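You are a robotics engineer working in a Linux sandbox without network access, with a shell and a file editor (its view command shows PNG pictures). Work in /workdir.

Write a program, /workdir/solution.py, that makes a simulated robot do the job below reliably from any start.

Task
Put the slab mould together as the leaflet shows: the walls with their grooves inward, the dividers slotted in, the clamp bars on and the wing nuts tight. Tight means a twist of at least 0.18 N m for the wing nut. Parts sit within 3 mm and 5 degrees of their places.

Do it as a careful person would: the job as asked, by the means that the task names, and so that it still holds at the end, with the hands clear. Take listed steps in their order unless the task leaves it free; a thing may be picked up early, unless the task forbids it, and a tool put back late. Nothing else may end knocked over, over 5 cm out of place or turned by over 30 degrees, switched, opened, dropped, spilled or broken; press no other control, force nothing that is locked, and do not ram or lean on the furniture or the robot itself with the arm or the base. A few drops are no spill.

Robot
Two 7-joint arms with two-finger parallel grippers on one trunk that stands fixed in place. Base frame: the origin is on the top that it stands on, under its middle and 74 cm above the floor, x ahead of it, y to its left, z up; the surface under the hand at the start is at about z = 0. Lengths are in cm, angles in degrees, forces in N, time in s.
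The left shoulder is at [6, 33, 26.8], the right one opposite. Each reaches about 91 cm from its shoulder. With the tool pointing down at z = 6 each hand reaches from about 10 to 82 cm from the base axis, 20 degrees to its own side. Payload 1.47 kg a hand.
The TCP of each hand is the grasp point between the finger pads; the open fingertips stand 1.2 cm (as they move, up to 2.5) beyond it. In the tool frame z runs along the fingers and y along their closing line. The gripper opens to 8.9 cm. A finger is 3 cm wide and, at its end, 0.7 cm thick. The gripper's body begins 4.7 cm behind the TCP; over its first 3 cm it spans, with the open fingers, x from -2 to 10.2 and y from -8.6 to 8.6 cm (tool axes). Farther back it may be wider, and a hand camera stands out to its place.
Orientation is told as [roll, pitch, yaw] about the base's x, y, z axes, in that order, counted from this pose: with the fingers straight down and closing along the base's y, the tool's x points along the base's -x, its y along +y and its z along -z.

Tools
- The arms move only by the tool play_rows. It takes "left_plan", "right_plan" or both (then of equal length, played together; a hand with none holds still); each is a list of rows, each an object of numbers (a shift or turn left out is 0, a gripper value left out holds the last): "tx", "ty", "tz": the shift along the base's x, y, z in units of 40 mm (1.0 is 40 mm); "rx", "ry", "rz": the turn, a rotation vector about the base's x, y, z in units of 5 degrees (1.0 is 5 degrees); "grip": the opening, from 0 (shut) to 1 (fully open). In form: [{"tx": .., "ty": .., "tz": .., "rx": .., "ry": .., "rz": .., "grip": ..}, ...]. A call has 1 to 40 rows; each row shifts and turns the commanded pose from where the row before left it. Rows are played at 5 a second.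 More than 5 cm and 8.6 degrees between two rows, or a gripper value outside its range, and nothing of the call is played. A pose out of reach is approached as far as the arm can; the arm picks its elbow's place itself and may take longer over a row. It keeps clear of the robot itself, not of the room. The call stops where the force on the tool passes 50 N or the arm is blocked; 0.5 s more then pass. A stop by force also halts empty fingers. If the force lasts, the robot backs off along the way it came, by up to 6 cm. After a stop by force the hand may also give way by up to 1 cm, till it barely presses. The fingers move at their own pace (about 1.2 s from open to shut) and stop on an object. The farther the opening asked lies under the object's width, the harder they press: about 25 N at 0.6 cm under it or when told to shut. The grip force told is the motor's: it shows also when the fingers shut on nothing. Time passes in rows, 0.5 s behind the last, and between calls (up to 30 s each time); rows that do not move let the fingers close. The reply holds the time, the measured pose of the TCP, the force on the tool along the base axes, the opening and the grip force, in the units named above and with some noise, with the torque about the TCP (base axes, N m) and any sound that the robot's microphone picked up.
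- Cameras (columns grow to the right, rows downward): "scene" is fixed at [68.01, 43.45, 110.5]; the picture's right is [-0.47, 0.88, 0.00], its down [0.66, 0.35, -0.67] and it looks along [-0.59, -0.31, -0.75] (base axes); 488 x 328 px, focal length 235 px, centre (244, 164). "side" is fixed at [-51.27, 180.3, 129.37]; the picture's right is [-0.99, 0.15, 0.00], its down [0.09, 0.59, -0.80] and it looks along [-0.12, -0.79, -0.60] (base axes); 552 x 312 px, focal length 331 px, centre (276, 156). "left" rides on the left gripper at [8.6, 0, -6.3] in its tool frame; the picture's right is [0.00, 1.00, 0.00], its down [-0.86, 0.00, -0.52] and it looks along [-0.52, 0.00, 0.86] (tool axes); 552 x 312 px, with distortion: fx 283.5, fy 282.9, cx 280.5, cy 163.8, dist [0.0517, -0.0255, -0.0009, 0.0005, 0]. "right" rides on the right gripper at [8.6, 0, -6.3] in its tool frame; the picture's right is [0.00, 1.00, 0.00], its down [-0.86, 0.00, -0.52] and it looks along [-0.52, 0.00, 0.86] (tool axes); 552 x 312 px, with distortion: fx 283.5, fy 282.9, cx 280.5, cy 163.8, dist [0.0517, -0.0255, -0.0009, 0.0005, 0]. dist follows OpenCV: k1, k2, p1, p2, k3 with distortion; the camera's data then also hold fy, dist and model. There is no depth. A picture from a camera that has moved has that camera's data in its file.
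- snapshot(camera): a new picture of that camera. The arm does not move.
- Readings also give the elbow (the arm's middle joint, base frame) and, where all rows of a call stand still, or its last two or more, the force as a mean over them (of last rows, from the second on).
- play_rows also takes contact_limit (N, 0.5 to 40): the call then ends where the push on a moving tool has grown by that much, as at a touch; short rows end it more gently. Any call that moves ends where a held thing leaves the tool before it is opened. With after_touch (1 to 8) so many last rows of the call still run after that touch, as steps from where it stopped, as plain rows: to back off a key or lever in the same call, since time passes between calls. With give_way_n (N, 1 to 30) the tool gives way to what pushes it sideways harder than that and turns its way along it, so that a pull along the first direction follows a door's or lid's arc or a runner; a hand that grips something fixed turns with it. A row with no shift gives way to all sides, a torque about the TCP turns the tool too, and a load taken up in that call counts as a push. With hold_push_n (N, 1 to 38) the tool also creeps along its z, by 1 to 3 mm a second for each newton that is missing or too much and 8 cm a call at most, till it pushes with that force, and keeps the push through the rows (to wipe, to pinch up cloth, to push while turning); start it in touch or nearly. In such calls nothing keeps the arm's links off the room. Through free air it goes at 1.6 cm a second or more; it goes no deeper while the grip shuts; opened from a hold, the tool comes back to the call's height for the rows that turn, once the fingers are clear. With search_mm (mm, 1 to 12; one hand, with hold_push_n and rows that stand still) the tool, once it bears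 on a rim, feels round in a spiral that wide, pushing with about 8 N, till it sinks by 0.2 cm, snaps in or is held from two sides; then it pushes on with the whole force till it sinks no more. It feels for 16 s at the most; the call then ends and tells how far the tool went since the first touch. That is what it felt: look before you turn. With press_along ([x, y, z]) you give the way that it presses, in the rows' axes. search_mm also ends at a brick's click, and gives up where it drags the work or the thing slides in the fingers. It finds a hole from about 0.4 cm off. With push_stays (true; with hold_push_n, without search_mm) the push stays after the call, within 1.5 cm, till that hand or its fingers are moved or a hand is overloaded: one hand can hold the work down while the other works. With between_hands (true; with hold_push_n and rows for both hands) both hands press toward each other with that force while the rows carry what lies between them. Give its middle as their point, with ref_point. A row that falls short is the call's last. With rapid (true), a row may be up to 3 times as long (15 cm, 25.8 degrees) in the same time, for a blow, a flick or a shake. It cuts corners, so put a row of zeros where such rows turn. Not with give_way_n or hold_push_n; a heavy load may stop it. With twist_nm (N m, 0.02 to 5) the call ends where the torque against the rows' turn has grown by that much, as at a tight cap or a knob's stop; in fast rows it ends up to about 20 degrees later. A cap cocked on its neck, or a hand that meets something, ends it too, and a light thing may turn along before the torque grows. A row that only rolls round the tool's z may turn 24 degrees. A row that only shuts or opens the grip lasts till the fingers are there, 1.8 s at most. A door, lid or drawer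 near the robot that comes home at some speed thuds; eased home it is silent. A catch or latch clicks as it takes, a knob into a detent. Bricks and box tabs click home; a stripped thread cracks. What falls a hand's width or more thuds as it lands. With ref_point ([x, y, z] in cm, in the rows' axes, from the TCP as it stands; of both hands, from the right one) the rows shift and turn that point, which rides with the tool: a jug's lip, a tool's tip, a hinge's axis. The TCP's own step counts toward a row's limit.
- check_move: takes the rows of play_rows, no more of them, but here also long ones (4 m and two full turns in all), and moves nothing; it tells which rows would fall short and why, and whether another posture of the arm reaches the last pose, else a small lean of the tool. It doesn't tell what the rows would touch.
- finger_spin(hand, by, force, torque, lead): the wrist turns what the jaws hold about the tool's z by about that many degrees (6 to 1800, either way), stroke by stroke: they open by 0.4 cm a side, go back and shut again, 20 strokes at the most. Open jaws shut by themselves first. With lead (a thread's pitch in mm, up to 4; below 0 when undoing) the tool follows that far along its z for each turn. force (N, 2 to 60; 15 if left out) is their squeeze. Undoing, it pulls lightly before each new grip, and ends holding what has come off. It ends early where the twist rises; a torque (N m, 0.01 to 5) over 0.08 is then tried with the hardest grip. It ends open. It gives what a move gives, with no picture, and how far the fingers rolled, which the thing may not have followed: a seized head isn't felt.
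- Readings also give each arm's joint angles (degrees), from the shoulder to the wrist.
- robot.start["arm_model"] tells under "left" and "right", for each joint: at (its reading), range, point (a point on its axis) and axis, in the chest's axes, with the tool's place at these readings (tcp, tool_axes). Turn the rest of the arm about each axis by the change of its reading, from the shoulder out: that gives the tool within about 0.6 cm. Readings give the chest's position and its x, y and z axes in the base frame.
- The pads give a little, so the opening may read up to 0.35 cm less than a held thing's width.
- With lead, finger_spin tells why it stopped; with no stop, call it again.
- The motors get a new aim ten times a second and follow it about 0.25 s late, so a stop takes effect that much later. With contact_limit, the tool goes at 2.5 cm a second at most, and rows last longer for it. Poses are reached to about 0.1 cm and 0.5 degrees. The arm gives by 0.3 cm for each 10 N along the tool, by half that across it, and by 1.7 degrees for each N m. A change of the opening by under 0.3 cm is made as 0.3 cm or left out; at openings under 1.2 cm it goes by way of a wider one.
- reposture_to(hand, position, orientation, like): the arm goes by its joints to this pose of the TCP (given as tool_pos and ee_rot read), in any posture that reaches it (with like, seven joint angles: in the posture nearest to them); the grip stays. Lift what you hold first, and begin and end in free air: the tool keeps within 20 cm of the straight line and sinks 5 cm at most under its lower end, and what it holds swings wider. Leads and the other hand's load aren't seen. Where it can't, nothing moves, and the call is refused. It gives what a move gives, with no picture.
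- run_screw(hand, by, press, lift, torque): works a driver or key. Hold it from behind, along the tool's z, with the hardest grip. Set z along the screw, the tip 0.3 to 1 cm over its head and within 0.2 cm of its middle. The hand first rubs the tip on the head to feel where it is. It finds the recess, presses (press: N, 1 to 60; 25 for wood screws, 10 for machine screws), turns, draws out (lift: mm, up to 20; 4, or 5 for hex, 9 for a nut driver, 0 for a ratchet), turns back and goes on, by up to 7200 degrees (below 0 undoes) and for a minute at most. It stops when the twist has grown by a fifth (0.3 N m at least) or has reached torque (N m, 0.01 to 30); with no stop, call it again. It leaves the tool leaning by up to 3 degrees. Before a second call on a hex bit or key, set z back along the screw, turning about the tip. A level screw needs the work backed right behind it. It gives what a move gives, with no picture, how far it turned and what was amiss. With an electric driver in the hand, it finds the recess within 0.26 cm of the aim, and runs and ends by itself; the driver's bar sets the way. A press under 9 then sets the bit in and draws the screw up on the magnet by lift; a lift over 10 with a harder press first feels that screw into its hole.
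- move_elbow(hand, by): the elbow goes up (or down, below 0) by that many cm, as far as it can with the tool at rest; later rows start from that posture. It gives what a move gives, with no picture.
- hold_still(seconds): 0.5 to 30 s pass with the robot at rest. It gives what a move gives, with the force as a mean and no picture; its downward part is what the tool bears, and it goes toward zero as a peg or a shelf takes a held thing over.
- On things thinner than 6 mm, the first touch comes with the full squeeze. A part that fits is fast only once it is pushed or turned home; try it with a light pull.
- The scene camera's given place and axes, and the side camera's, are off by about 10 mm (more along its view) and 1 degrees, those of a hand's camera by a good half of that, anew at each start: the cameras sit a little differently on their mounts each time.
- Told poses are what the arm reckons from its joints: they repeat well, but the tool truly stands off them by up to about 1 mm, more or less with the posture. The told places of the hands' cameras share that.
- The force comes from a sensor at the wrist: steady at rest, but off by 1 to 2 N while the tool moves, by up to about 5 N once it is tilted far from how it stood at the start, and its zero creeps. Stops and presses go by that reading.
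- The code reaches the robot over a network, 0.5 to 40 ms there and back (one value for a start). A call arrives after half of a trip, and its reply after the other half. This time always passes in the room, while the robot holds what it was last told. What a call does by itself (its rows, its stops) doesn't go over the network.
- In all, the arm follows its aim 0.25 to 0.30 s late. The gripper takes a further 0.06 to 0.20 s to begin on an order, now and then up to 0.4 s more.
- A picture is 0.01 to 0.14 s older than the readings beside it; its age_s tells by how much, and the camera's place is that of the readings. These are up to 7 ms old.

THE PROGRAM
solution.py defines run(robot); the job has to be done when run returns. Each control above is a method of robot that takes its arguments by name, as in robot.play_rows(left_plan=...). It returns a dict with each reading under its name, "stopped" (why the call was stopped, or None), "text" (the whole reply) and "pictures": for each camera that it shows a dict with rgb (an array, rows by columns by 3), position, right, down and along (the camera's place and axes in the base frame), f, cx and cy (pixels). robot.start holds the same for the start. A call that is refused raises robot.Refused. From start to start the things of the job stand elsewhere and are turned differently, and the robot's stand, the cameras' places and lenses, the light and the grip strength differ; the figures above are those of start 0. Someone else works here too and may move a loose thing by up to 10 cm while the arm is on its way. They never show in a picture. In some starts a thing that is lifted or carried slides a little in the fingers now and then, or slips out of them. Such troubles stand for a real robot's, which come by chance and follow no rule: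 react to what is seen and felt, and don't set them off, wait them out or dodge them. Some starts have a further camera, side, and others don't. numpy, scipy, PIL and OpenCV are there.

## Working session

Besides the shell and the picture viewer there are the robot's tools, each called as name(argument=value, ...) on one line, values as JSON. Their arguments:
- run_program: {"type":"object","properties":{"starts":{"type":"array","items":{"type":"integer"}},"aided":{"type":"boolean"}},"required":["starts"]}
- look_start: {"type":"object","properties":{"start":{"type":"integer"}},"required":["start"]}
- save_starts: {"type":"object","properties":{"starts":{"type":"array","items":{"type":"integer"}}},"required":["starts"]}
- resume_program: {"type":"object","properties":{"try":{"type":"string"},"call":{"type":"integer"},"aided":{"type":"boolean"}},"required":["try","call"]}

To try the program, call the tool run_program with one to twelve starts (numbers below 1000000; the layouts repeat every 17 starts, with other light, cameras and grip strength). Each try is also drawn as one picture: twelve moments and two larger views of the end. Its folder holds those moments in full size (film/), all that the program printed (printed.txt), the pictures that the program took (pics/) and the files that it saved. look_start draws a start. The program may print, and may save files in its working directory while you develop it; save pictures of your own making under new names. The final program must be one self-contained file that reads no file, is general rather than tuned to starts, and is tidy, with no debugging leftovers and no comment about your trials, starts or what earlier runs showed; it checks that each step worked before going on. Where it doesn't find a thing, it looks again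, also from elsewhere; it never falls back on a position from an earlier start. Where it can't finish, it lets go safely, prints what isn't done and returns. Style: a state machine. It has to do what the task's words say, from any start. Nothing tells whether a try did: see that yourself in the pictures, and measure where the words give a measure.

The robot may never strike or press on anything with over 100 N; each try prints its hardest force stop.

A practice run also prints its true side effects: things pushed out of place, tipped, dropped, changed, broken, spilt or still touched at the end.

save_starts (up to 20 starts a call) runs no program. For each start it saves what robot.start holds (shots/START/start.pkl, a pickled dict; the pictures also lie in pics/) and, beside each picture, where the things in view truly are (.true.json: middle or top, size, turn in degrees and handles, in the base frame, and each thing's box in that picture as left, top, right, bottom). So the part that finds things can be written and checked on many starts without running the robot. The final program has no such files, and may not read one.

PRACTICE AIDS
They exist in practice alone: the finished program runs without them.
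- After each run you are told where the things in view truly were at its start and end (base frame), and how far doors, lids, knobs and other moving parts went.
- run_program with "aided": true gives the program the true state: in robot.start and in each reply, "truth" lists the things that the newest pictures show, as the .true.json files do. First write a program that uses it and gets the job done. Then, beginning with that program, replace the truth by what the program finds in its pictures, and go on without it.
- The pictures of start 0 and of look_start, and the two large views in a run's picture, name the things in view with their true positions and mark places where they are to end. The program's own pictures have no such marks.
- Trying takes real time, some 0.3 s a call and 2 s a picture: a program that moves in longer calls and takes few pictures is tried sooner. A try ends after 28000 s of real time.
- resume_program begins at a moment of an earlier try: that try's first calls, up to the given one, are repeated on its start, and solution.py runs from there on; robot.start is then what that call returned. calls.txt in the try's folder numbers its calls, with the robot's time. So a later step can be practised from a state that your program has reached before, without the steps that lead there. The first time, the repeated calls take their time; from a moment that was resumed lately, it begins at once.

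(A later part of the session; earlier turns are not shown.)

```bash
cd /workdir && cat src/f_find.py src/f_nuts.py src/f_strays.py src/fa_mould.py
```

```text
# ---------------------------------------------------------------- finding things

def warmth(colours):
    return (colours[..., 0] - colours[..., 2]) / (colours[..., 0] + colours[..., 2] + 10)


def not_brown(colours):
    return -np.clip(warmth(colours), 0, 0.4)


def paleness(colours):
    high, low = colours.max(-1), colours.min(-1)
    return np.clip(low / (high + 5), 0.55, 0.85) + 0.1 * np.log(low + 20)


def tinted(tint):
    return lambda colours: np.log(np.maximum(colours @ tint.astype(np.float32), 0) + 25)


class TopView:
    """A feature of the pictures, gathered on a level plane."""

    def __init__(self, views, feature, frame, halves, step, hiding=Boxes()):
        self.frame, self.step = frame, step
        self.counts = np.round(np.array(halves) / step).astype(int)
        xs, ys = (np.arange(-count, count + 1) * step for count in self.counts)
        points = frame(np.stack(np.meshgrid(xs, ys, [0.0]), -1)[:, :, 0])
        total, self.weight = np.zeros((2, len(ys), len(xs)), np.float32)
        for view in views:
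            pixels = view.project(points)
            rays = view.pose.p - points
            trust = sample(view.free_mask(hiding), pixels) * (30 * rays[..., 2] / (rays * rays).sum(-1)) ** 2
            total += trust * sample(feature(view.colours()), pixels)
            self.weight += trust
        known = self.weight > 0.01
        self.values = total / np.maximum(self.weight, 1e-6)
        self.values[~known] = np.median(self.values[known]) if known.any() else 0

    def place(self, column, line):
        return self.frame(np.r_[(np.array([column, line]) - self.counts) * self.step, 0])

    def search(self, pairs, angles, count, apart=2.0):
        """Best places for a pattern of patches (x, y, length, width): in each pair the first outshines the second."""
        side = int(np.hypot(*self.counts)) + 1
        border = int(max(max(abs(x), abs(y)) for pair in pairs for x, y, _, _ in pair) / self.step) + 1
        inner, found = 2 * side + 1, []
        for angle in angles:
            turn = spin(angle * Z)[:2, :2]
            warp = np.c_[turn, self.counts - turn @ np.full(2, side + border)]
            turned = cv2.warpAffine(self.values, warp, (inner + 2 * border,) * 2, borderMode=cv2.BORDER_REPLICATE,
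                                    flags=cv2.INTER_LINEAR | cv2.WARP_INVERSE_MAP)
            means = {size: cv2.blur(turned, tuple(2 * int(extent / self.step / 2) + 1 for extent in size))
                     for size in {patch[2:] for pair in pairs for patch in pair}}

            def mean(patch):
                left, top = (border + round(at / self.step) for at in patch[:2])
                return means[patch[2:]][top:top + inner, left:left + inner]

            steps = [mean(bright) - mean(dark) for bright, dark in pairs]
            score = 0.75 * functools.reduce(cv2.min, steps) + 0.25 / len(steps) * sum(steps)
            for _ in range(count):
                _, best, _, at = cv2.minMaxLoc(score)
                cv2.circle(score, at, round(apart / self.step), -9.0, -1)
                centre = self.place(*warp @ np.r_[np.add(at, border), 1])
                found.append((best, Pose(centre, self.frame.R @ spin(angle * Z))))
        best_apart = []
        for score, pose in sorted(found, key=lambda each: -each[0]):
            if all(np.linalg.norm(pose.p - other.p) > apart for _, other in best_apart):
                best_apart.append((score, pose))
                if len(best_apart) == count:
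                    break
        return best_apart


def strip_pattern(length, width):
    """A strip that outshines its sides, third by third, and what lies beyond its ends."""
    third, core, flank = length / 3, 0.7 * width, 0.5
    pairs = [((x * third, 0, third, core), (x * third, side * (width / 2 + 0.45), third, flank))
             for x in (-1, 0, 1) for side in (-1, 1)]
    return pairs + [((end * (length / 2 - 0.7), 0, 0.8, core), (end * (length / 2 + 0.7), 0, 0.8, core))
                    for end in (-1, 1)]


def find_base(views):
    """The base, roughly and up to a quarter turn: a pale square within a brown frame."""
    pairs = [((7 * x, 7 * y) + size, (10.3 * x, 10.3 * y) + size)
             for x, y, size in ((1, 0, (2, 13)), (-1, 0, (2, 13)), (0, 1, (13, 2)), (0, -1, (13, 2)))]
    plan = TopView(views, not_brown, flat(30, 0, FLOOR_TOP), (70, 100), 0.4)
    score, pose = plan.search(pairs, np.arange(0, 90, 3), 1)[0]
    return pose.at_height(0) if score > 0.12 else None


def find_leaflet(views, base):
    """The middle of the leaflet's foot, with y pointing away from the reader."""
    pairs = [((x, 1.2, 13, 1.2), (x, -0.9, 13, 0.8)) for x in (-13.5, 0, 13.5)]
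    pairs += [((end * 19, 1.5, 2.4, 2), (end * 23.5, 0.5, 2.4, 2)) for end in (-1, 1)]
    plan = TopView(views, paleness, base, (40, 40), 0.4)
    score, pose = plan.search(pairs, np.arange(0, 360, 1.5), 1)[0]
    return pose if score > 0.05 else None


def leaflet_boxes(foot):
    """The leaning leaflet with its stand, and the room's wall behind it."""
    sheet = Boxes.spanning((-22.5, 22.5, 0, 8, 0, 30)).placed(Pose(R=spin(-26.8 * X)))
    return (sheet + Boxes.spanning((-22.5, 22.5, 12, 20, 0, 27), (-200, 200, 19.5, 40, 0, 150))).placed(foot)


def white_balance(views, base, eye):
    """Learns a camera's colour cast from the mould's white floor."""
    grid = np.linspace(-6, 6, 9)
    points = base(np.stack(np.meshgrid(grid, grid, [FLOOR_TOP]), -1).reshape(-1, 3))
    seen = [np.zeros((0, 3))]
    for view in views:
        if view.eye is eye:
            pixels = view.project(points)[None]
            seen.append(sample(view.rgb, pixels)[sample(view.free_mask(), pixels) > 0.99])
    seen = np.vstack(seen)
    seen = seen[(seen.max(1) < 250) & (seen.min(1) > 60)]
    if len(seen) > 20:
        eye.balance = np.median(seen.mean(1, keepdims=True) / seen, 0).astype(np.float32)


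def notch_evidence(views, thing, scenery):
    """How clearly the grooves or slots show that a part would have on its upper side."""
    gaps = thing.outline.gaps
    if not len(gaps):
        return 0.13
    feature = tinted(thing.outline.tint[0])
    blockers = joined(other.boxes for other in scenery if other is not thing)
    points = thing.pose(np.r_[gaps, gaps + 1.2 * X, gaps - 1.2 * X])
    total = weight = 0.0
    for view in views:
        pixels = view.project(points)
        usable = view.within(pixels) & ~(blockers + view.robot_boxes).hide(points, view.pose.p)
        usable = usable.reshape(3, -1).all(0)
        if usable.any():
            values = sample(feature(view.colours(0.3)), pixels[None]).reshape(3, -1)
            trust = np.linalg.norm(thing.pose.p - view.pose.p) ** -4
            total += trust * (values[1:].mean(0) - values[0])[usable].sum()
            weight += trust * usable.sum()
    return total / weight if weight else 0.0


def right_way_round(views, thing, kinds, axes, scenery):
    """Of the parts that have a thing's shape, half turned or not, the one whose notches show best."""
    poses = [thing.pose] + [thing.pose @ Pose().turned(180 * axis, thing.kind.middle) for axis in axes]
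    options = [Thing(kind, pose) for kind in kinds for pose in poses]
    log('    notches', [round(notch_evidence(views, option, scenery), 2) for option in options])
    return max(options, key=lambda option: notch_evidence(views, option, scenery))


LOOSE = (1.0, 1.0, 0.3, 0.3, 1.0, 4.0)


def find_standing(views, kinds, frame, halves, scenery, count):
    """Parts of like shape that stand upright on a level frame."""
    kind, found = kinds[0], []
    plan = TopView(views, tinted(kind.outlines[0].tint[0]), frame.raised(kind.height), halves, 0.15)
    for score, pose in plan.search(strip_pattern(kind.length, kind.width), np.arange(0, 180, 1.5), count):
        thing = Thing(kind, pose.raised(-kind.height))
        group = Group([thing], LOOSE)
        fit(views, [group], scenery, reaches=FINE)
        log('  standing', kind.name, '%.2f %.2f' % (score, group.quality), thing.pose.p, round(thing.pose.yaw, 1))
        apart = joined(other.boxes for other in scenery).distance(thing.boxes) > -0.1
        if score > 0.15 and group.found and apart:
            found.append(right_way_round(views, thing, kinds, [Z], scenery))
    return found


def holder_boxes(parts, bench, width, rim):
    """The holder of a row of parts: its plate, which begins by the rim's width before the first part, and its pegs."""
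    first = min(parts, key=lambda part: abs(bench.local(part.pose.p)[0]))
    frame = flat(*first.pose.p, heading(first.pose.R[:, 0] * np.sign(first.pose.R[:, 0] @ bench.R[:, 1])))
    away = -np.sign(frame.local(bench.p)[1])
    boxes = Boxes.spanning((-17, 11, -rim * away, (width - rim) * away, -HOLDER_TOP, -0.1)).placed(frame)
    for part in parts:
        half = part.kind.width / 2 + 0.65
        boxes += Boxes.spanning(*[(x - 0.75, x + 0.75, -half, half, 0, 1.1) for x in (-5.5, 5.5)]).placed(part.pose)
    free_spots = frame([(x, away * (share * width - rim), 0) for x in (-11.5, 0) for share in (0.25, 0.5, 0.75)])
    return boxes, list(free_spots)


# ---------------------------------------------------------------- finding wing nuts

def goldness(colours):
    red, green, blue = np.moveaxis(colours, -1, 0)
    return np.clip(((np.minimum(red, green) - blue) / (np.maximum(red, green) + 8) - 0.2) / 0.2, 0, 1)


def nearest_views(views, point, blockers, count):
    """The nearest views that show a point."""
    showing = [view for view in views if view.within(view.project(point), 10)
               and not (blockers + view.robot_boxes).hide(point[None], view.pose.p)[0]]
    return sorted(showing, key=lambda view: np.linalg.norm(point - view.pose.p))[:count]


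class NutSight:
    """The brass-coloured patches around a point in some views, to be compared with a wing nut's silhouette."""

    SIDE, PITCH = 40, 0.17

    def __init__(self, views, point, blockers):
        self.views = nearest_views(views, point, blockers, 6)
        grid = np.stack(np.meshgrid(*[np.arange(self.SIDE) - (self.SIDE - 1) / 2] * 2), -1)
        self.frames, gold, trust = [], [], []
        for view in self.views:
            distance = view.pose.local(point)[2]
            centre, scale = view.project(point), self.PITCH * view.focal[0] / distance
            pixels = centre + scale * grid
            self.frames.append((centre, scale))
            gold.append(sample(goldness(view.colours(0.4)), pixels))
            glare = cv2.dilate((view.rgb[..., :2].min(2) > 235) * np.float32(1), np.ones((3, 3)))
            clear = (0.3 * view.free_mask() + 0.7 * view.free_mask(blockers)) * (1 - glare)
            trust.append(sample(clear, pixels) * min(1, 25 / distance))
        self.gold, self.trust = np.array(gold), np.array(trust)

    def silhouettes(self, pose):
        images = np.zeros((len(self.views), 3 * self.SIDE, 3 * self.SIDE), np.float32)
        corners = pose(NUT_PIECES)
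        for image, view, (centre, scale) in zip(images, self.views, self.frames):
            for piece in ((view.project(corners) - centre) / scale + self.SIDE / 2) * 3 - 0.5:
                cv2.fillConvexPoly(image, cv2.convexHull((16 * piece).round().astype(np.int32)), 1.0, shift=4)
        return np.array([cv2.resize(image, None, fx=1 / 3, fy=1 / 3, interpolation=cv2.INTER_AREA) for image in images])

    def weighed(self, images, blur):
        return np.ravel([cv2.GaussianBlur(image, (0, 0), blur) for image in images * self.trust])

    def misfit(self, pose, blur):
        return self.weighed(self.silhouettes(pose) - self.gold, blur)

    def quality(self, pose):
        """Overlap of the silhouettes and the brass colour in and around them."""
        shapes = self.silhouettes(pose)
        near = np.array([cv2.dilate(shape, np.ones((9, 9))) for shape in shapes]) * self.trust
        return float((np.minimum(shapes, self.gold) * near).sum() / max((np.maximum(shapes, self.gold) * near).sum(), 1))

    def without_rims(self, rates, pose, blur):
        """Takes out of the rates what a soft picture could mimic: it makes the brass look thinner."""
        rims = np.array([shape - cv2.erode(shape, None) for shape in self.silhouettes(pose)])
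        for alone in np.eye(len(rims), dtype=np.float32):
            rim = self.weighed(rims * alone[:, None, None], blur)
            rates = rates - np.outer(rim, rim @ rates) / (rim @ rim + 1e-3)
        return rates

    def adjust(self, start, doubt, frame=None, blurs=(3, 2, 1.2, 0.8, 0.8, 0.8)):
        """The nut's pose that fits best near a start; the doubt holds 3 shifts and 3 turns in a frame."""
        probes, total = np.array([0.08] * 3 + [4.0] * 3), np.zeros(6)
        frame = frame or flat(*start(NUT.middle), start.yaw)

        def posed(step):
            return frame @ Pose(step[:3], spin(step[3:])) @ frame.inv() @ start

        for blur in blurs:
            misfit = self.misfit(posed(total), blur)
            rates = np.array([self.misfit(posed(total + probe), blur) - misfit for probe in np.diag(probes)]).T / probes
            if blur < 1:
                rates = self.without_rims(rates, posed(total), blur)
            stiffness = np.maximum(doubt, 1e-3) ** -2 / blur
            total -= np.linalg.solve(rates.T @ rates + np.diag(stiffness), rates.T @ misfit + stiffness * total)
        return posed(total)

    def locate(self, point, height_doubt=1.0):
        """The nut near a point, however it lies, and how well it fits."""
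        def resting(middle, yaw, tilt):
            return Pose(middle, spin(yaw * Z) @ spin(tilt * X)).backed(NUT.height / 2)

        point = self.adjust(resting(point, 0, 115), (1, 1, height_doubt, 0, 0, 0), blurs=(5, 4, 4))(NUT.middle)
        starts = [resting(point, yaw, tilt) for tilt in (115, 0) for yaw in range(0, 360, 20)]
        starts = sorted(starts, key=lambda pose: np.linalg.norm(self.misfit(pose, 1.5)))[:5]
        pose = max((self.adjust(start, (1, 1, height_doubt, 12, 12, 30)) for start in starts), key=self.quality)
        return self.quality(pose), Thing(NUT, pose)


def find_nuts(views, frame, halves, heights, scenery):
    """Wing nuts that are not yet among the scenery, best first."""
    blockers = joined(thing.boxes for thing in scenery)
    peaks, found = [], []
    for height in heights:
        plan = TopView(views, goldness, frame.at_height(height), halves, 0.25, blockers.above(height))
        blobs = cv2.GaussianBlur(plan.values, (0, 0), 3) - cv2.GaussianBlur(plan.values, (0, 0), 10)
        for _ in range(10):
            _, best, _, at = cv2.minMaxLoc(blobs)
            cv2.circle(blobs, at, 9, 0.0, -1)
            peaks.append((best, plan.place(*at)))
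    for strength, point in sorted(peaks, key=lambda each: -each[0])[:12]:
        nuts = [thing for thing in scenery if thing.kind is NUT] + [nut for _, nut in found]
        if strength > 0.12 and all(np.linalg.norm(nut.middle - point) > 2.2 for nut in nuts):
            sight = NutSight(views, point, blockers)
            if len(sight.views) >= 2:
                quality, nut = sight.locate(point)
                log('   nut? %.2f q %.2f' % (strength, quality), point, nut.middle, len(sight.views))
                if quality > 0.55 and blockers.distance(nut.boxes) > -0.5:
                    nut.views = sight.views
                    found.append((quality, nut))
    return [nut for _, nut in sorted(found, key=lambda each: -each[0])]


# ---------------------------------------------------------------- finding parts that have fallen or been moved

def anneal(score, start, spread, rounds=12, count=300):
    """The best pose near a start by a narrowing random search; the spread holds 3 shifts and 3 turns."""
    chance = np.random.default_rng(0)
    mean, root = np.zeros(6), np.diag(np.array(spread, float))
    for _ in range(rounds):
        steps = mean + chance.standard_normal((count, 6)) @ root.T
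        steps[0] = mean
        turns = Rotation.from_rotvec(steps[:, 3:], degrees=True).as_matrix()
        scores = score(start(steps[:, :3]), start.R @ turns)
        elite = steps[np.argsort(-scores)[:count // 10]]
        root = np.linalg.cholesky(0.7 * np.cov(elite.T) + 0.3 * root @ root.T + 1e-8 * np.eye(6))
        mean = elite.mean(0)
    return scores.max(), start @ Pose(mean[:3], spin(mean[3:]))


def face_scorer(views, kind, width, depth, blur):
    """Scores poses of a part's middle by how much its upper face, so wide, outshines what lies around it."""
    feature, inset = tinted(kind.outlines[0].tint[0]), min(2 * blur, width / 2)
    images = [cv2.GaussianBlur(feature(view.colours()), (0, 0), 6 * blur) for view in views]
    masks = [view.free_mask() for view in views]
    edge = [(x, side * width / 2, 0, side) for x in np.linspace(-0.45, 0.45, 9) * kind.length for side in (1, -1)]
    edge += [(side * kind.length / 2, y * width, side, 0) for y in (-0.25, 0, 0.25) for side in (1, -1)]
    edge, outward = (np.c_[half, np.zeros(len(edge))] for half in np.hsplit(np.array(edge), 2))
    probes = np.r_[edge - inset * outward, edge + 2 * blur * outward] + depth / 2 * Z

    def score(centres, axes):
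        points = centres[:, None] + probes @ axes.transpose(0, 2, 1)
        total = weight = 0.0
        for view, image, mask in zip(views, images, masks):
            pixels = view.project(points)
            inside, outside = np.hsplit(sample(image, pixels), 2)
            free = np.minimum(*np.hsplit(sample(mask, pixels), 2))
            total, weight = total + free * np.tanh((inside - outside) / 0.3), weight + free
        return (total / (weight + 1)).mean(1)
    return score


ANYHOW = (1.0, 1.0, 1.0, 15.0, 6.0, 4.0)


def find_stray(views, kind, point, radius, scenery):
    """A part near a point that is not yet among the scenery, however it lies; None if there is none."""
    blockers = joined(thing.boxes for thing in scenery)
    feature, trials = tinted(kind.outlines[0].tint[0]), []
    plans = [TopView(views, feature, flat(*point[:2], height), (radius + 12,) * 2, 0.2) for height in np.arange(1, 13, 1.6)]
    for quarter, width, depth in ((0, kind.width, kind.height), (90, kind.height, kind.width)):
        seeds = [seed for plan in plans
                 for seed in plan.search(strip_pattern(kind.length, 0.85 * width), np.arange(0, 180, 3), 4)]
        seeds = [pose.backed(depth / 2) for _, pose in sorted(seeds, key=lambda seed: -seed[0])]
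        seeds = [pose for pose in seeds if all(np.linalg.norm((pose.p - thing.middle)[:2]) > 1 for thing in scenery[1:])]
        rough, fine = (face_scorer(views, kind, width, depth, blur) for blur in (0.4, 0.2))
        for seed in seeds[:10]:
            _, pose = anneal(rough, seed, (1.0, 0.6, 1.0, 20 if width > 2 else 3, 7, 3), 7, 200)
            score, pose = anneal(fine, pose, (0.3, 0.2, 0.3, 8 if width > 2 else 3, 2, 1), 6, 150)
            trials.append((score, (pose @ Pose(R=spin(quarter * X))).backed(kind.height / 2)))
    found = []
    for score, pose in sorted(trials, key=lambda trial: -trial[0])[:6]:
        thing = Thing(kind, pose)
        fit(views, [Group([thing], ANYHOW, pose.backed(-kind.height / 2))], scenery)
        thing = right_way_round(views, thing, [kind], [X, Y, Z], scenery)
        group = Group([thing], ANYHOW, thing.pose.backed(-kind.height / 2))
        fit(views, [group], scenery, reaches=FINE)
        overlap = -(blockers + BENCH).distance(thing.boxes)
        log('   stray %.2f q %.2f %.2f overlap %.2f' % (score, group.quality, group.ends_quality, overlap), thing.middle, thing.pose.R[2], group.spread)
        if group.found and overlap < 0.35:
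            thing.views = views
            found.append((score + group.quality, thing))
    return max(found, key=lambda each: each[0])[1] if found else None


# ---------------------------------------------------------------- following a part whose pose is nearly known

def refit(thing, views, doubt, frame, scenery=()):
    """Moves a part to where the views show it, by the doubt in a frame; tells whether they do."""
    others = [other for other in scenery if other is not thing]
    if thing.kind is NUT:
        sight = NutSight(views, thing.middle, joined(other.boxes for other in others))
        if not sight.views:
            return False
        pose = sight.adjust(thing.pose, doubt, frame)
        found = sight.quality(pose) > 0.5
        log('   refit nut q %.2f' % sight.quality(pose), len(sight.views), thing.pose.gap(pose))
    else:
        group = Group([Thing(thing.kind, thing.pose)], doubt, frame)
        fit(views, [group], others)
        pose, found = group.things[0].pose, group.found
        log('   refit q %.2f %.2f' % (group.quality, group.ends_quality), group.seen, group.total, group.spread)
    if found:
        thing.pose = pose
    return found


def relocate(thing, view, scenery):
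    """Takes a close view of a resting part into account; tells whether the part is still there."""
    if thing.kind is NUT:
        sight = NutSight([view] + thing.views, thing.middle, joined(t.boxes for t in scenery if t is not thing))
        if len(sight.views) > 1:
            before, thing.pose = thing.pose, sight.locate(thing.middle, 0.3)[1].pose
            thing.relabel(before.R)
    return refit(thing, [view], (1, 1, 0.03, 0, 0, 3), thing.stance, scenery)


# ---------------------------------------------------------------- the mould

STROKE_OPENING = 4.4


class Place:
    """Where a part belongs on the base.

    From the entry height down, it has only a fine play. Just beside the entry it finds a level rest.
    """

    def __init__(self, kind, pose, entry):
        self.kind, self.pose, self.entry = kind, pose, entry
        self.rest = pose(-3 * np.sign(pose.p[1]) * Y) if kind is NUT else pose.at_height(entry)(-0.7 * Y)
        self.turns = range(0, 360, 30) if kind is NUT else (0,) if kind.grooves else (0, 180)
        self.sweep = range(0, -211, -30) if kind is NUT else (0,)
        self.thing = None


def leaflet_steps():
    """The places of the parts, step by step as the leaflet shows them."""
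    return [[Place(LONG_WALL, flat(0, 8.8 * side, PLATE_TOP, 90 + 90 * side), PLATE_TOP + 0.8) for side in (1, -1)],
            [Place(SHORT_WALL, flat(9.0 * side, 0, PLATE_TOP, 90 * side), RIM) for side in (1, -1)],
            [Place(TWO_SLOT, flat(0, 0, FLOOR_TOP), RIM)],
            [Place(ONE_SLOT, flat(CELL * side, 0, FLOOR_TOP, 90), RIM) for side in (1, -1)],
            [Place(BAR, flat(9.0 * side, 0, RIM, 90), STUD_TOP) for side in (1, -1)],
            [Place(NUT, flat(x, y, RIM + BAR.height), STUD_TOP) for x, y in STUDS]]


class Mould:
    """The base and the parts that have been put on it."""

    def __init__(self, pose):
        self.base = Thing(BASE, pose)
        self.level = 0.0
        self.steps = leaflet_steps()

    @property
    def places(self):
        return [place for step in self.steps for place in step]

    @property
    def things(self):
        return [self.base] + [place.thing for place in self.places if place.thing]

    def open_places(self):
        """The empty places of the first step that isn't done."""
        return next(filter(None, ([place for place in step if not place.thing] for step in self.steps)), [])

    def target(self, place, turn=0):
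        """The pose for a part, lined up with the grooves that take its ends."""
        pose = self.base.pose @ place.pose.turned(turn * Z)
        grooves = [thing.pose(groove) for thing in self.things for groove in thing.kind.grooves]
        ends = pose(np.outer((-0.5, 0.5), place.kind.length * X))
        near = [groove for end in ends for groove in grooves if np.linalg.norm((groove - end)[:2]) < 0.5]
        if len(near) != 2:
            return pose
        return flat(*np.mean(near, 0)[:2], pose.p[2], heading(near[1] - near[0]))

    def measure(self, views, scenery, doubt=1.0):
        """Fits the mould to new views, as a whole and then part by part; returns the parts that don't show."""
        things = [Thing(thing.kind, thing.pose.raised(self.level - self.base.pose.p[2])) for thing in self.things]
        scenery = [thing for thing in scenery if thing not in self.things]
        whole = Group(things, (doubt, doubt, 0.08, 0.07, 0.07, 3 * doubt))
        fit(views, [whole], scenery)
        log('  mould q %.2f n %d' % (whole.quality, whole.seen.sum()), whole.total, whole.spread)
        if whole.quality < 0.5:
            raise Trouble("the mould is not where it was")
        singles = [Group([thing], (0.05, 0.05, 0, 0, 0, 0.2)) for thing in things if thing.kind.outlines]
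        fit(views, singles, scenery, reaches=(2, 1.5))
        log('   singles', [(g.things[0].kind.name[:5], round(g.quality, 2), int(g.seen.sum()), g.total[[0, 1, 5]].round(3).tolist()) for g in singles])
        for known, thing in zip(self.things, things):
            height = known.pose.p[2] - self.base.pose.p[2] + things[0].pose.p[2]
            thing.pose = flat(*thing.pose.p[:2], height, thing.pose.yaw)
        for known, thing in zip(self.things, things):
            known.pose = thing.pose
        return [self.things[things.index(group.things[0])] for group in singles
                if group.seen.sum() > 40 and group.quality < 0.4]

    def contains(self, place, thing):
        """Whether a part sits in a place; a wing nut need only be on its stud."""
        target = self.target(place)
        if thing.kind is NUT:
            return thing.pose.R[2, 2] > 0.9 and np.all(np.abs(thing.pose.p - target.p) < (0.35, 0.35, 1.0))
        gaps = [(thing.pose @ symmetry).gap(target) for symmetry in thing.kind.symmetries]
        return any(np.linalg.norm(shift) < 0.25 and np.linalg.norm(turn) < 3 for shift, turn in gaps)
```

```bash
cd /workdir && cat src/g_room.py src/ga_grips.py
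```

```text
# ---------------------------------------------------------------- keeping clear

TRUNK = Boxes.column(0, 0, 5.6, 0, 5) + Boxes.column(0, 0, 5.0, 5, 16) + Boxes.column(0, 0, 2.5, 16, 100)
WRIST_MARGIN = 10.0


class Room:
    """What stands around the arms, and ways that keep clear of it."""

    def __init__(self, arms):
        self.arms = arms
        self.fixtures = Boxes()
        self.mould, self.loose, self.free_spots = None, [], []

    @property
    def things(self):
        return (self.mould.things if self.mould else []) + self.loose

    def other(self, arm):
        return self.arms[1 - self.arms.index(arm)]

    def obstacles(self, arm, without=(), other_arm=True):
        """Everything that this arm could hit; the other arm may be left out if it is to be parked."""
        other = self.other(arm)
        boxes = BENCH + TRUNK + self.fixtures + joined(t.boxes for t in self.things if t not in without)
        return boxes + (other.boxes if other_arm else other.pedestal)

    @staticmethod
    def gap(arm, pose, hand_boxes, obstacles, wrist_margin=WRIST_MARGIN):
        """Clearance of an arm with its tool at a pose; minus infinity where it can't get there."""
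        joints = arm.chain.solve(pose)
        if joints is None or arm.chain.margin(joints) < wrist_margin:
            return -math.inf
        return min(hand_boxes.placed(pose).distance(obstacles + arm.pedestal),
                   arm.chain.links(joints).distance(obstacles) + 1.0)

    def effort(self, arm, pose, opening, thing=None):
        """How awkward it is to come down to a pose with the fingers open; infinite where it can't be done."""
        hand, obstacles = gripper_boxes(opening, 0.7), self.obstacles(arm, [thing], other_arm=False)
        if any(self.gap(arm, via, hand, obstacles) < 0.1 for via in (pose, pose.raised(2.5))):
            return math.inf
        clearance = self.gap(arm, pose.backed(7), hand, obstacles)
        if clearance < 0.5:
            return math.inf
        joints = arm.chain.solve(pose)
        return max(0, 30 - arm.chain.margin(joints)) / 6 + max(0, 3 - clearance) / 2 + abs(joints[3] - 120) / 60

    @staticmethod
    def within_reach(arm, pose):
        """The pose, drawn toward the shoulder if it would stretch the arm."""
        inward = unit((arm.chain.shoulder - pose.p) * [1, 1, 0])
        for pull in np.arange(0, 20, 1.5):
            joints = arm.chain.solve(pose.moved(pull * inward))
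            if joints is not None and joints[3] > 36:
                return pose.moved(pull * inward)
        return pose

    def way(self, arm, goal, margin=2.0):
        """Poses that lead up, across and down to the goal, as low as is safe, each with its clearance."""
        start, obstacles = arm.pose, self.obstacles(arm)
        hand = arm.hand_boxes
        first, last = arm.chain.solve(start, loosely=True), arm.chain.solve(goal)
        if first is None or last is None:
            raise Trouble(f"a pose is out of the {arm.hand} hand's reach")
        at_start, at_goal = (hand.placed(pose).distance(obstacles) for pose in (start, goal))
        count = math.ceil(max(np.abs(last - first).max() / 10, np.linalg.norm(goal.p - start.p) / 4, 1))
        shares = np.arange(count + 1) / count
        arc = [arm.chain.frames(first + share * (last - first))[0] for share in shares]
        chord = [Pose(start.p + share * (goal.p - start.p), via.R) for share, via in zip(shares, arc)]
        inward = [via.moved(12 * math.sin(math.pi * share) * unit((arm.chain.shoulder - via.p) * [1, 1, 0]))
                  for share, via in zip(shares, arc)]

        def routes(need):
            for height in np.arange(max(start.p[2], goal.p[2]), 52, 4.0):
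                up, down = ([(end.at_height(z), min(need, near - 0.3)) for z in np.arange(height, end.p[2] + 0.1, -4.0)]
                            for end, near in ((start, at_start), (goal, at_goal)))
                for track in (chord, arc, inward):
                    yield up[::-1] + [(via.at_height(height), need) for via in track[1:-1]] + down

        for need in (margin, 0.8):
            for route in itertools.chain([[(via, need) for via in chord[1:-1]]], routes(need)):
                way = []
                for via, least in route:
                    via = self.within_reach(arm, via)
                    gap = self.gap(arm, via, hand, obstacles, 2)
                    if gap < least:
                        break
                    way.append((via, gap))
                else:
                    return way + [(goal, 0.0)]
        raise Trouble(f"no free way was found for the {arm.hand} hand")

    def go(self, arm, goal):
        """Moves along a free way, in legs between which the elbow is brought back."""
        leg = []
        for via, gap in self.way(arm, goal):
            leg.append(via)
            if via is goal or len(leg) >= 7 and gap > 4:
                arm.follow(leg)
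                if via is not goal:
                    arm.straighten()
                leg = []

    def park(self, arm):
        """Takes an arm out of the other's way, as far to its own side as the room allows."""
        side = np.sign(arm.chain.shoulder[1])
        hand, obstacles = arm.hand_boxes, self.obstacles(arm)
        for azimuth in side * np.array([85, 65, 45, 25, 5, -15, -30, -45]):
            for radius in (32, 26):
                goal = Pose(arm.chain.shoulder * [1, 1, 0] + radius * direction(azimuth) + 34 * Z,
                            tool_axes(azimuth + 180))
                if np.linalg.norm(goal.p - arm.pose.p) < 1:
                    return
                if self.gap(arm, goal, hand, obstacles) > 3:
                    with contextlib.suppress(Trouble):
                        return self.go(arm, goal)
        raise Trouble(f"no place was found to park the {arm.hand} arm")

    def view(self, arm):
        """A new picture of this arm's camera."""
        picture = arm.link.call("snapshot", camera=arm.hand)["pictures"][arm.hand]
        fingers = finger_boxes(arm.opening).grown(0.15).placed(arm.pose)
        return View(picture, arm.eye, TRUNK + self.other(arm).boxes + arm.pedestal + fingers)

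    def viewpoints(self, arm, point, distance, count, slants=(CAMERA_SLANT, 15, 45, 0, 55)):
        """Up to so many safe poses from which the camera sees a point, spread round it."""
        hand = arm.hand_boxes
        obstacles = self.obstacles(arm, other_arm=False)
        screens = self.fixtures + TRUNK + arm.pedestal + self.other(arm).pedestal
        azimuth, poses = heading(point - arm.chain.shoulder), []
        for roll in range(20, 341, 20):
            for slant in slants:
                pose = looking_at(point, distance, azimuth + roll, slant)
                if (self.gap(arm, pose, hand, obstacles, 17) > 2.5
                        and not screens.hide(point[None], pose(CAMERA_AT))[0]):
                    poses.append(pose)
                    break
        picks = sorted({int((index + 0.5) * len(poses) / count) for index in range(count)})
        poses = [poses[index] for index in picks] if poses else []
        return poses if (arm.pose.yaw + 180 - azimuth) % 360 < 180 else poses[::-1]

    def views_from(self, arm, poses):
        """Pictures from those of the poses that can be reached."""
        views = []
        if poses:
            self.park(self.other(arm))
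        for pose in poses:
            with contextlib.suppress(Trouble):
                self.go(arm, pose)
                views.append(self.view(arm))
        return views


# ---------------------------------------------------------------- grips

class Grip:
    """A way to hold a part: the tool's pose in the part's frame, the width held and the opening before.

    A low grip needs the fingertips just above what the part lies on.
    """

    def __init__(self, pose, width, opening, cost, low=False, symmetry=Pose()):
        self.pose, self.width, self.opening, self.cost, self.low = pose, width, opening, cost, low
        self.symmetry = symmetry

    def mirrored(self, symmetry):
        return Grip(symmetry @ self.pose, self.width, self.opening, self.cost, self.low, symmetry)

    def fits(self, width):
        return max(self.width - 0.4, 0.15) < width < self.width + 0.35

    def leaves_room_for(self, other):
        """Whether a second hand can hold the part at the same time, and come and go."""
        if self.pose.R[:, 2] @ other.pose.R[:, 2] < -0.75:
            return False
        ours, theirs = (joined(gripper_boxes(grip.opening).placed(grip.pose.backed(back)) for back in (0, 4))
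                        for grip in (self, other))
        return ours.distance(theirs) > 0.45


def side_grips(kind, quarters, offsets, leans):
    """Grips from the long sides of a part, off its middle toward the camera, with the tool's pitch and roll."""
    grips = []
    for quarter, yaw, offset, (pitch, roll) in itertools.product(quarters, (0, 180), offsets, leans):
        width, height = (kind.height, kind.width) if quarter % 180 else (kind.width, kind.height)
        opening, R = width + (1.0 if roll else 1.5), tool_axes(yaw, pitch, roll)
        lowest = min(0.2, height / 4) + 1.5 * abs(R[2, 0]) + (opening / 2 + 0.7) * abs(R[2, 1])
        if lowest < 0.85 * height:
            tip = (max(height - 2.7, lowest) - height / 2) * Z - offset * direction(yaw)
            pose = Pose(kind.middle, spin(quarter * X)) @ Pose(tip, R).backed(finger_reach(width))
            cost = abs(pitch) / 8 + (pitch < 0) + abs(roll) / 3 + abs(offset - offsets[0]) / 3
            grips.append(Grip(pose, width, opening, cost, low=height < 1 or roll != 0))
    return grips


def nut_grips(nut, twists):
    """Grips from above on a nut as it lies; without a twist the fingers close on the ends of its wings."""
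    corners, grips = nut.pose(NUT_PIECES.reshape(-1, 3)), []
    for twist, offset, pitch in itertools.product(twists, (-1.0, -0.5, 0, 0.5, 1.0), (0, 15, -15)):
        yaw = nut.pose.yaw + 90 + twist
        across, R = (corners - nut.middle) @ direction(yaw + 90), tool_axes(yaw, pitch)
        width, shift = np.ptp(across), offset * direction(yaw) + (across.max() + across.min()) / 2 * direction(yaw + 90)
        tip = Pose(nut.middle + shift, R).at_height(corners[:, 2].min() + 0.12 + 1.5 * abs(R[2, 0]))
        cost = abs(pitch) / 6 + abs(shift @ nut.pose.R[:, 2] + 0.3) + abs(wrap(twist, 180)) / 45
        grips.append(Grip(nut.pose.inv() @ tip.backed(finger_reach(width)), width, width + 1.0, cost, low=True))
    return grips


SEATING_GRIPS = {kind: side_grips(kind, [0], offsets, [(pitch, 0) for pitch in (0, 12, -12, 24)]) for kind, offsets in (
    (LONG_WALL, (1.6, 4.0)), (SHORT_WALL, (1.5, 4.0)), (TWO_SLOT, (1.5, 4.0)), (ONE_SLOT, (2.4, 4.5)), (BAR, (4.6, 7.0)))}
SEATING_GRIPS[NUT] = [Grip(Pose(1.3 * Z, TOOL_DOWN).backed(finger_reach(NUT.width)), NUT.width, 1.5, 0.0)]


def passing_grips(kind, leans):
    """Grips from all sides and all along a part, for a hand that only passes it on."""
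    far = kind.length / 2 - 2.2
    return side_grips(kind, range(0, 360, 90), (3.5, far, 0, -3.5, -far), leans)


# ---------------------------------------------------------------- planning

class Hold:
    """One hand's share in moving a part. The hand that seats it has a place, and the turn that the part gets there."""

    def __init__(self, arm, grip, cost, place=None, turn=0):
        self.arm, self.grip, self.cost, self.place, self.turn = arm, grip, cost, place, turn

    def mirrored(self, symmetry):
        return Hold(self.arm, self.grip.mirrored(symmetry), self.cost, self.place, self.turn)


class Plan:
    """How a part gets to its place, or else to a better spot: the holds, and its poses where two hands meet."""

    def __init__(self, thing, holds, meetings=(), spot=None):
        self.thing, self.holds, self.meetings, self.spot = thing, list(holds), list(meetings), spot


def cheapest_first(holds):
    return sorted((hold for hold in holds if hold.cost < math.inf), key=lambda hold: hold.cost)


class Planner:
    """Chooses hands and grips."""

    def __init__(self, room):
        self.room = room
        self.failed_picks = []

    def pick_cost(self, arm, grip, thing):
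        pose = thing.pose @ grip.pose
        if pose.R[2, 2] > -0.5:
            return math.inf
        failures = sum(np.linalg.norm(pose.p - other.p) < 1.2 and (pose.R * other.R).sum() > 2.9 for other in self.failed_picks)
        return grip.cost + 3 * failures + 6 * (1 + pose.R[2, 2]) + self.room.effort(arm, pose, grip.opening, thing)

    def picks(self, thing, grips):
        return cheapest_first(Hold(arm, grip, self.pick_cost(arm, grip, thing)) for arm in self.room.arms for grip in grips)

    def puts(self, places, thing=None):
        """All the holds with which a part can be seated in one of the places."""
        @functools.cache
        def effort(arm, grip, place, turn):
            opening = STROKE_OPENING if place.kind is NUT else grip.opening
            return self.room.effort(arm, self.room.mould.target(place, turn) @ grip.pose, opening, thing)

        return cheapest_first(
            Hold(arm, grip, grip.cost + max(effort(arm, grip, place, (turn + more) % 360) for more in place.sweep), place, turn)
            for arm in self.room.arms for place in places for grip in SEATING_GRIPS[place.kind] for turn in place.turns)

    def plan(self, places, things):
        """The simplest plan that brings one of the things to one of the places, or None."""
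        puts = self.puts(places)
        direct = []
        for thing in things:
            thing.relabel()
            for pick in self.picks(thing, SEATING_GRIPS[thing.kind]):
                direct += [(pick.cost + put.cost - pick.grip.cost, Plan(thing, [put])) for put in puts
                           if put.arm is pick.arm and put.grip is pick.grip]
        if direct:
            return min(direct, key=lambda each: each[0])[1]
        ways = (self.pass_nut, self.set_aside) if places[0].kind is NUT else (self.pass_once, self.pass_twice)
        return next(filter(None, (way(thing, puts) for way in ways for thing in things)), None)

    def relay(self, thing, chains, tries=12):
        """A plan for the cheapest chain of holds whose hands can meet."""
        chains = (chain for chain in sorted(chains, key=lambda chain: sum(hold.cost for hold in chain))
                  if all(giver.grip.leaves_room_for(taker.grip) for giver, taker in zip(chain, chain[1:])))
        meeting = functools.cache(lambda giver, taker: self.meeting(thing, giver, taker))
        for chain in itertools.islice(chains, tries):
            if all(meeting(*pair) for pair in zip(chain, chain[1:])):
                return Plan(thing, chain, [meeting(*pair) for pair in zip(chain, chain[1:])])
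        return None

    @staticmethod
    def takers(puts):
        """For each hand and grip its best put, on every side of the part that is alike."""
        best = {(put.arm, put.grip): put for put in puts[::-1]}
        return [put.mirrored(symmetry) for put in best.values() for symmetry in put.place.kind.symmetries]

    def any_picks(self, thing):
        leans = [(0, 0), (24, 0), (-24, 0), (0, 12), (0, -12), (0, 18), (0, -18)]
        return self.picks(thing, passing_grips(thing.kind, leans))[:16]

    def pass_once(self, thing, puts, picks=None):
        pairs = itertools.product(self.any_picks(thing) if picks is None else picks, self.takers(puts))
        return self.relay(thing, [(pick, put) for pick, put in pairs if pick.arm is not put.arm])

    def pass_twice(self, thing, puts):
        between = [Hold(arm, grip, grip.cost) for arm in self.room.arms for grip in passing_grips(thing.kind, [(0, 0)])]
        chains = []
        for pick in self.any_picks(thing)[:6]:
            seconds = [hold for hold in between if hold.arm is not pick.arm and pick.grip.leaves_room_for(hold.grip)]
            chains += [(pick, second, put) for second in seconds for put in self.takers(puts)
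                       if put.arm is pick.arm and put.grip.cost < 2]
        return self.relay(thing, chains, 24)

    def pass_nut(self, nut, puts):
        return self.pass_once(nut, puts, self.picks(nut, nut_grips(nut, (0, 180))))

    def set_aside(self, nut, puts):
        """A plan that lays a nut where a hand can take it that needn't also screw it on."""
        givers = {self.room.other(put.arm) for put in puts}
        for pick in self.picks(nut, nut_grips(nut, range(0, 360, 30)))[:6]:
            options = []
            for spot, turn in itertools.product(self.room.free_spots, range(0, 360, 30)):
                laid = Thing(NUT, nut.pose.turned(turn * Z, nut.middle).moved(spot + 0.6 * Z - nut.middle))
                cost = self.room.effort(pick.arm, laid.pose @ pick.grip.pose, pick.grip.opening + 2, nut)
                if cost < math.inf:
                    grips = [grip for grip in nut_grips(laid, (0, 180)) if grip.cost < 0.25]
                    cost += min((self.pick_cost(arm, grip, laid) for arm in givers for grip in grips), default=math.inf)
                    options.append((cost + np.linalg.norm(spot - nut.middle) / 30, laid.pose))
            cost, spot = min(options, key=lambda each: each[0], default=(math.inf, None))
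            if cost < math.inf:
                return Plan(nut, [pick], spot=spot)
        return None

    def meeting(self, thing, giver, taker):
        """A pose of a part in which both hands can hold it, low and not over the mould; None if there is none."""
        wrists = [hold.grip.pose(-20 * Z) for hold in (giver, taker)]
        up = -unit(giver.grip.pose.R[:, 2] + taker.grip.pose.R[:, 2])
        side = unit(np.cross(up, wrists[0] - wrists[1]))
        upright = Pose((giver.grip.pose.p + taker.grip.pose.p) / 2, np.c_[np.cross(side, up), side, up]).inv()
        facing = heading(giver.arm.chain.shoulder - taker.arm.chain.shoulder)
        mould = self.room.mould.base.pose.p

        def awkwardness(option):
            x, y, z, swing = option
            over_mould = max(0, 21 - math.hypot(x - mould[0], y - mould[1]))
            return z / 8 + abs(swing) / 60 + over_mould / 4 + np.linalg.norm((x, y) - thing.middle[:2]) / 40

        @functools.cache
        def clear(arm):
            return self.room.obstacles(arm, [thing], other_arm=False)

        options = itertools.product((24, 32, 40), range(-28, 29, 8), (11, 17, 25), (0, 25, -25, 50, -50, 80, -80))
        for x, y, z, swing in sorted(options, key=awkwardness):
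            pose = flat(x, y, z, facing + swing) @ upright
            if thing.kind.boxes.placed(pose).distance(clear(giver.arm)) < 3:
                continue
            bodies = []
            for hold in (giver, taker):
                tool, hand = pose @ hold.grip.pose, gripper_boxes(hold.grip.opening)
                if any(self.room.gap(hold.arm, via, hand, clear(hold.arm), 17) < 2.5 for via in (tool, tool.backed(7))):
                    break
                bodies.append((hold.arm.chain.links(hold.arm.chain.solve(tool)), hand.placed(tool)))
            else:
                (links, hand), (other_links, other_hand) = bodies
                if min(links.distance(other_links + other_hand), hand.distance(other_links)) > 2:
                    return pose
        return None
```

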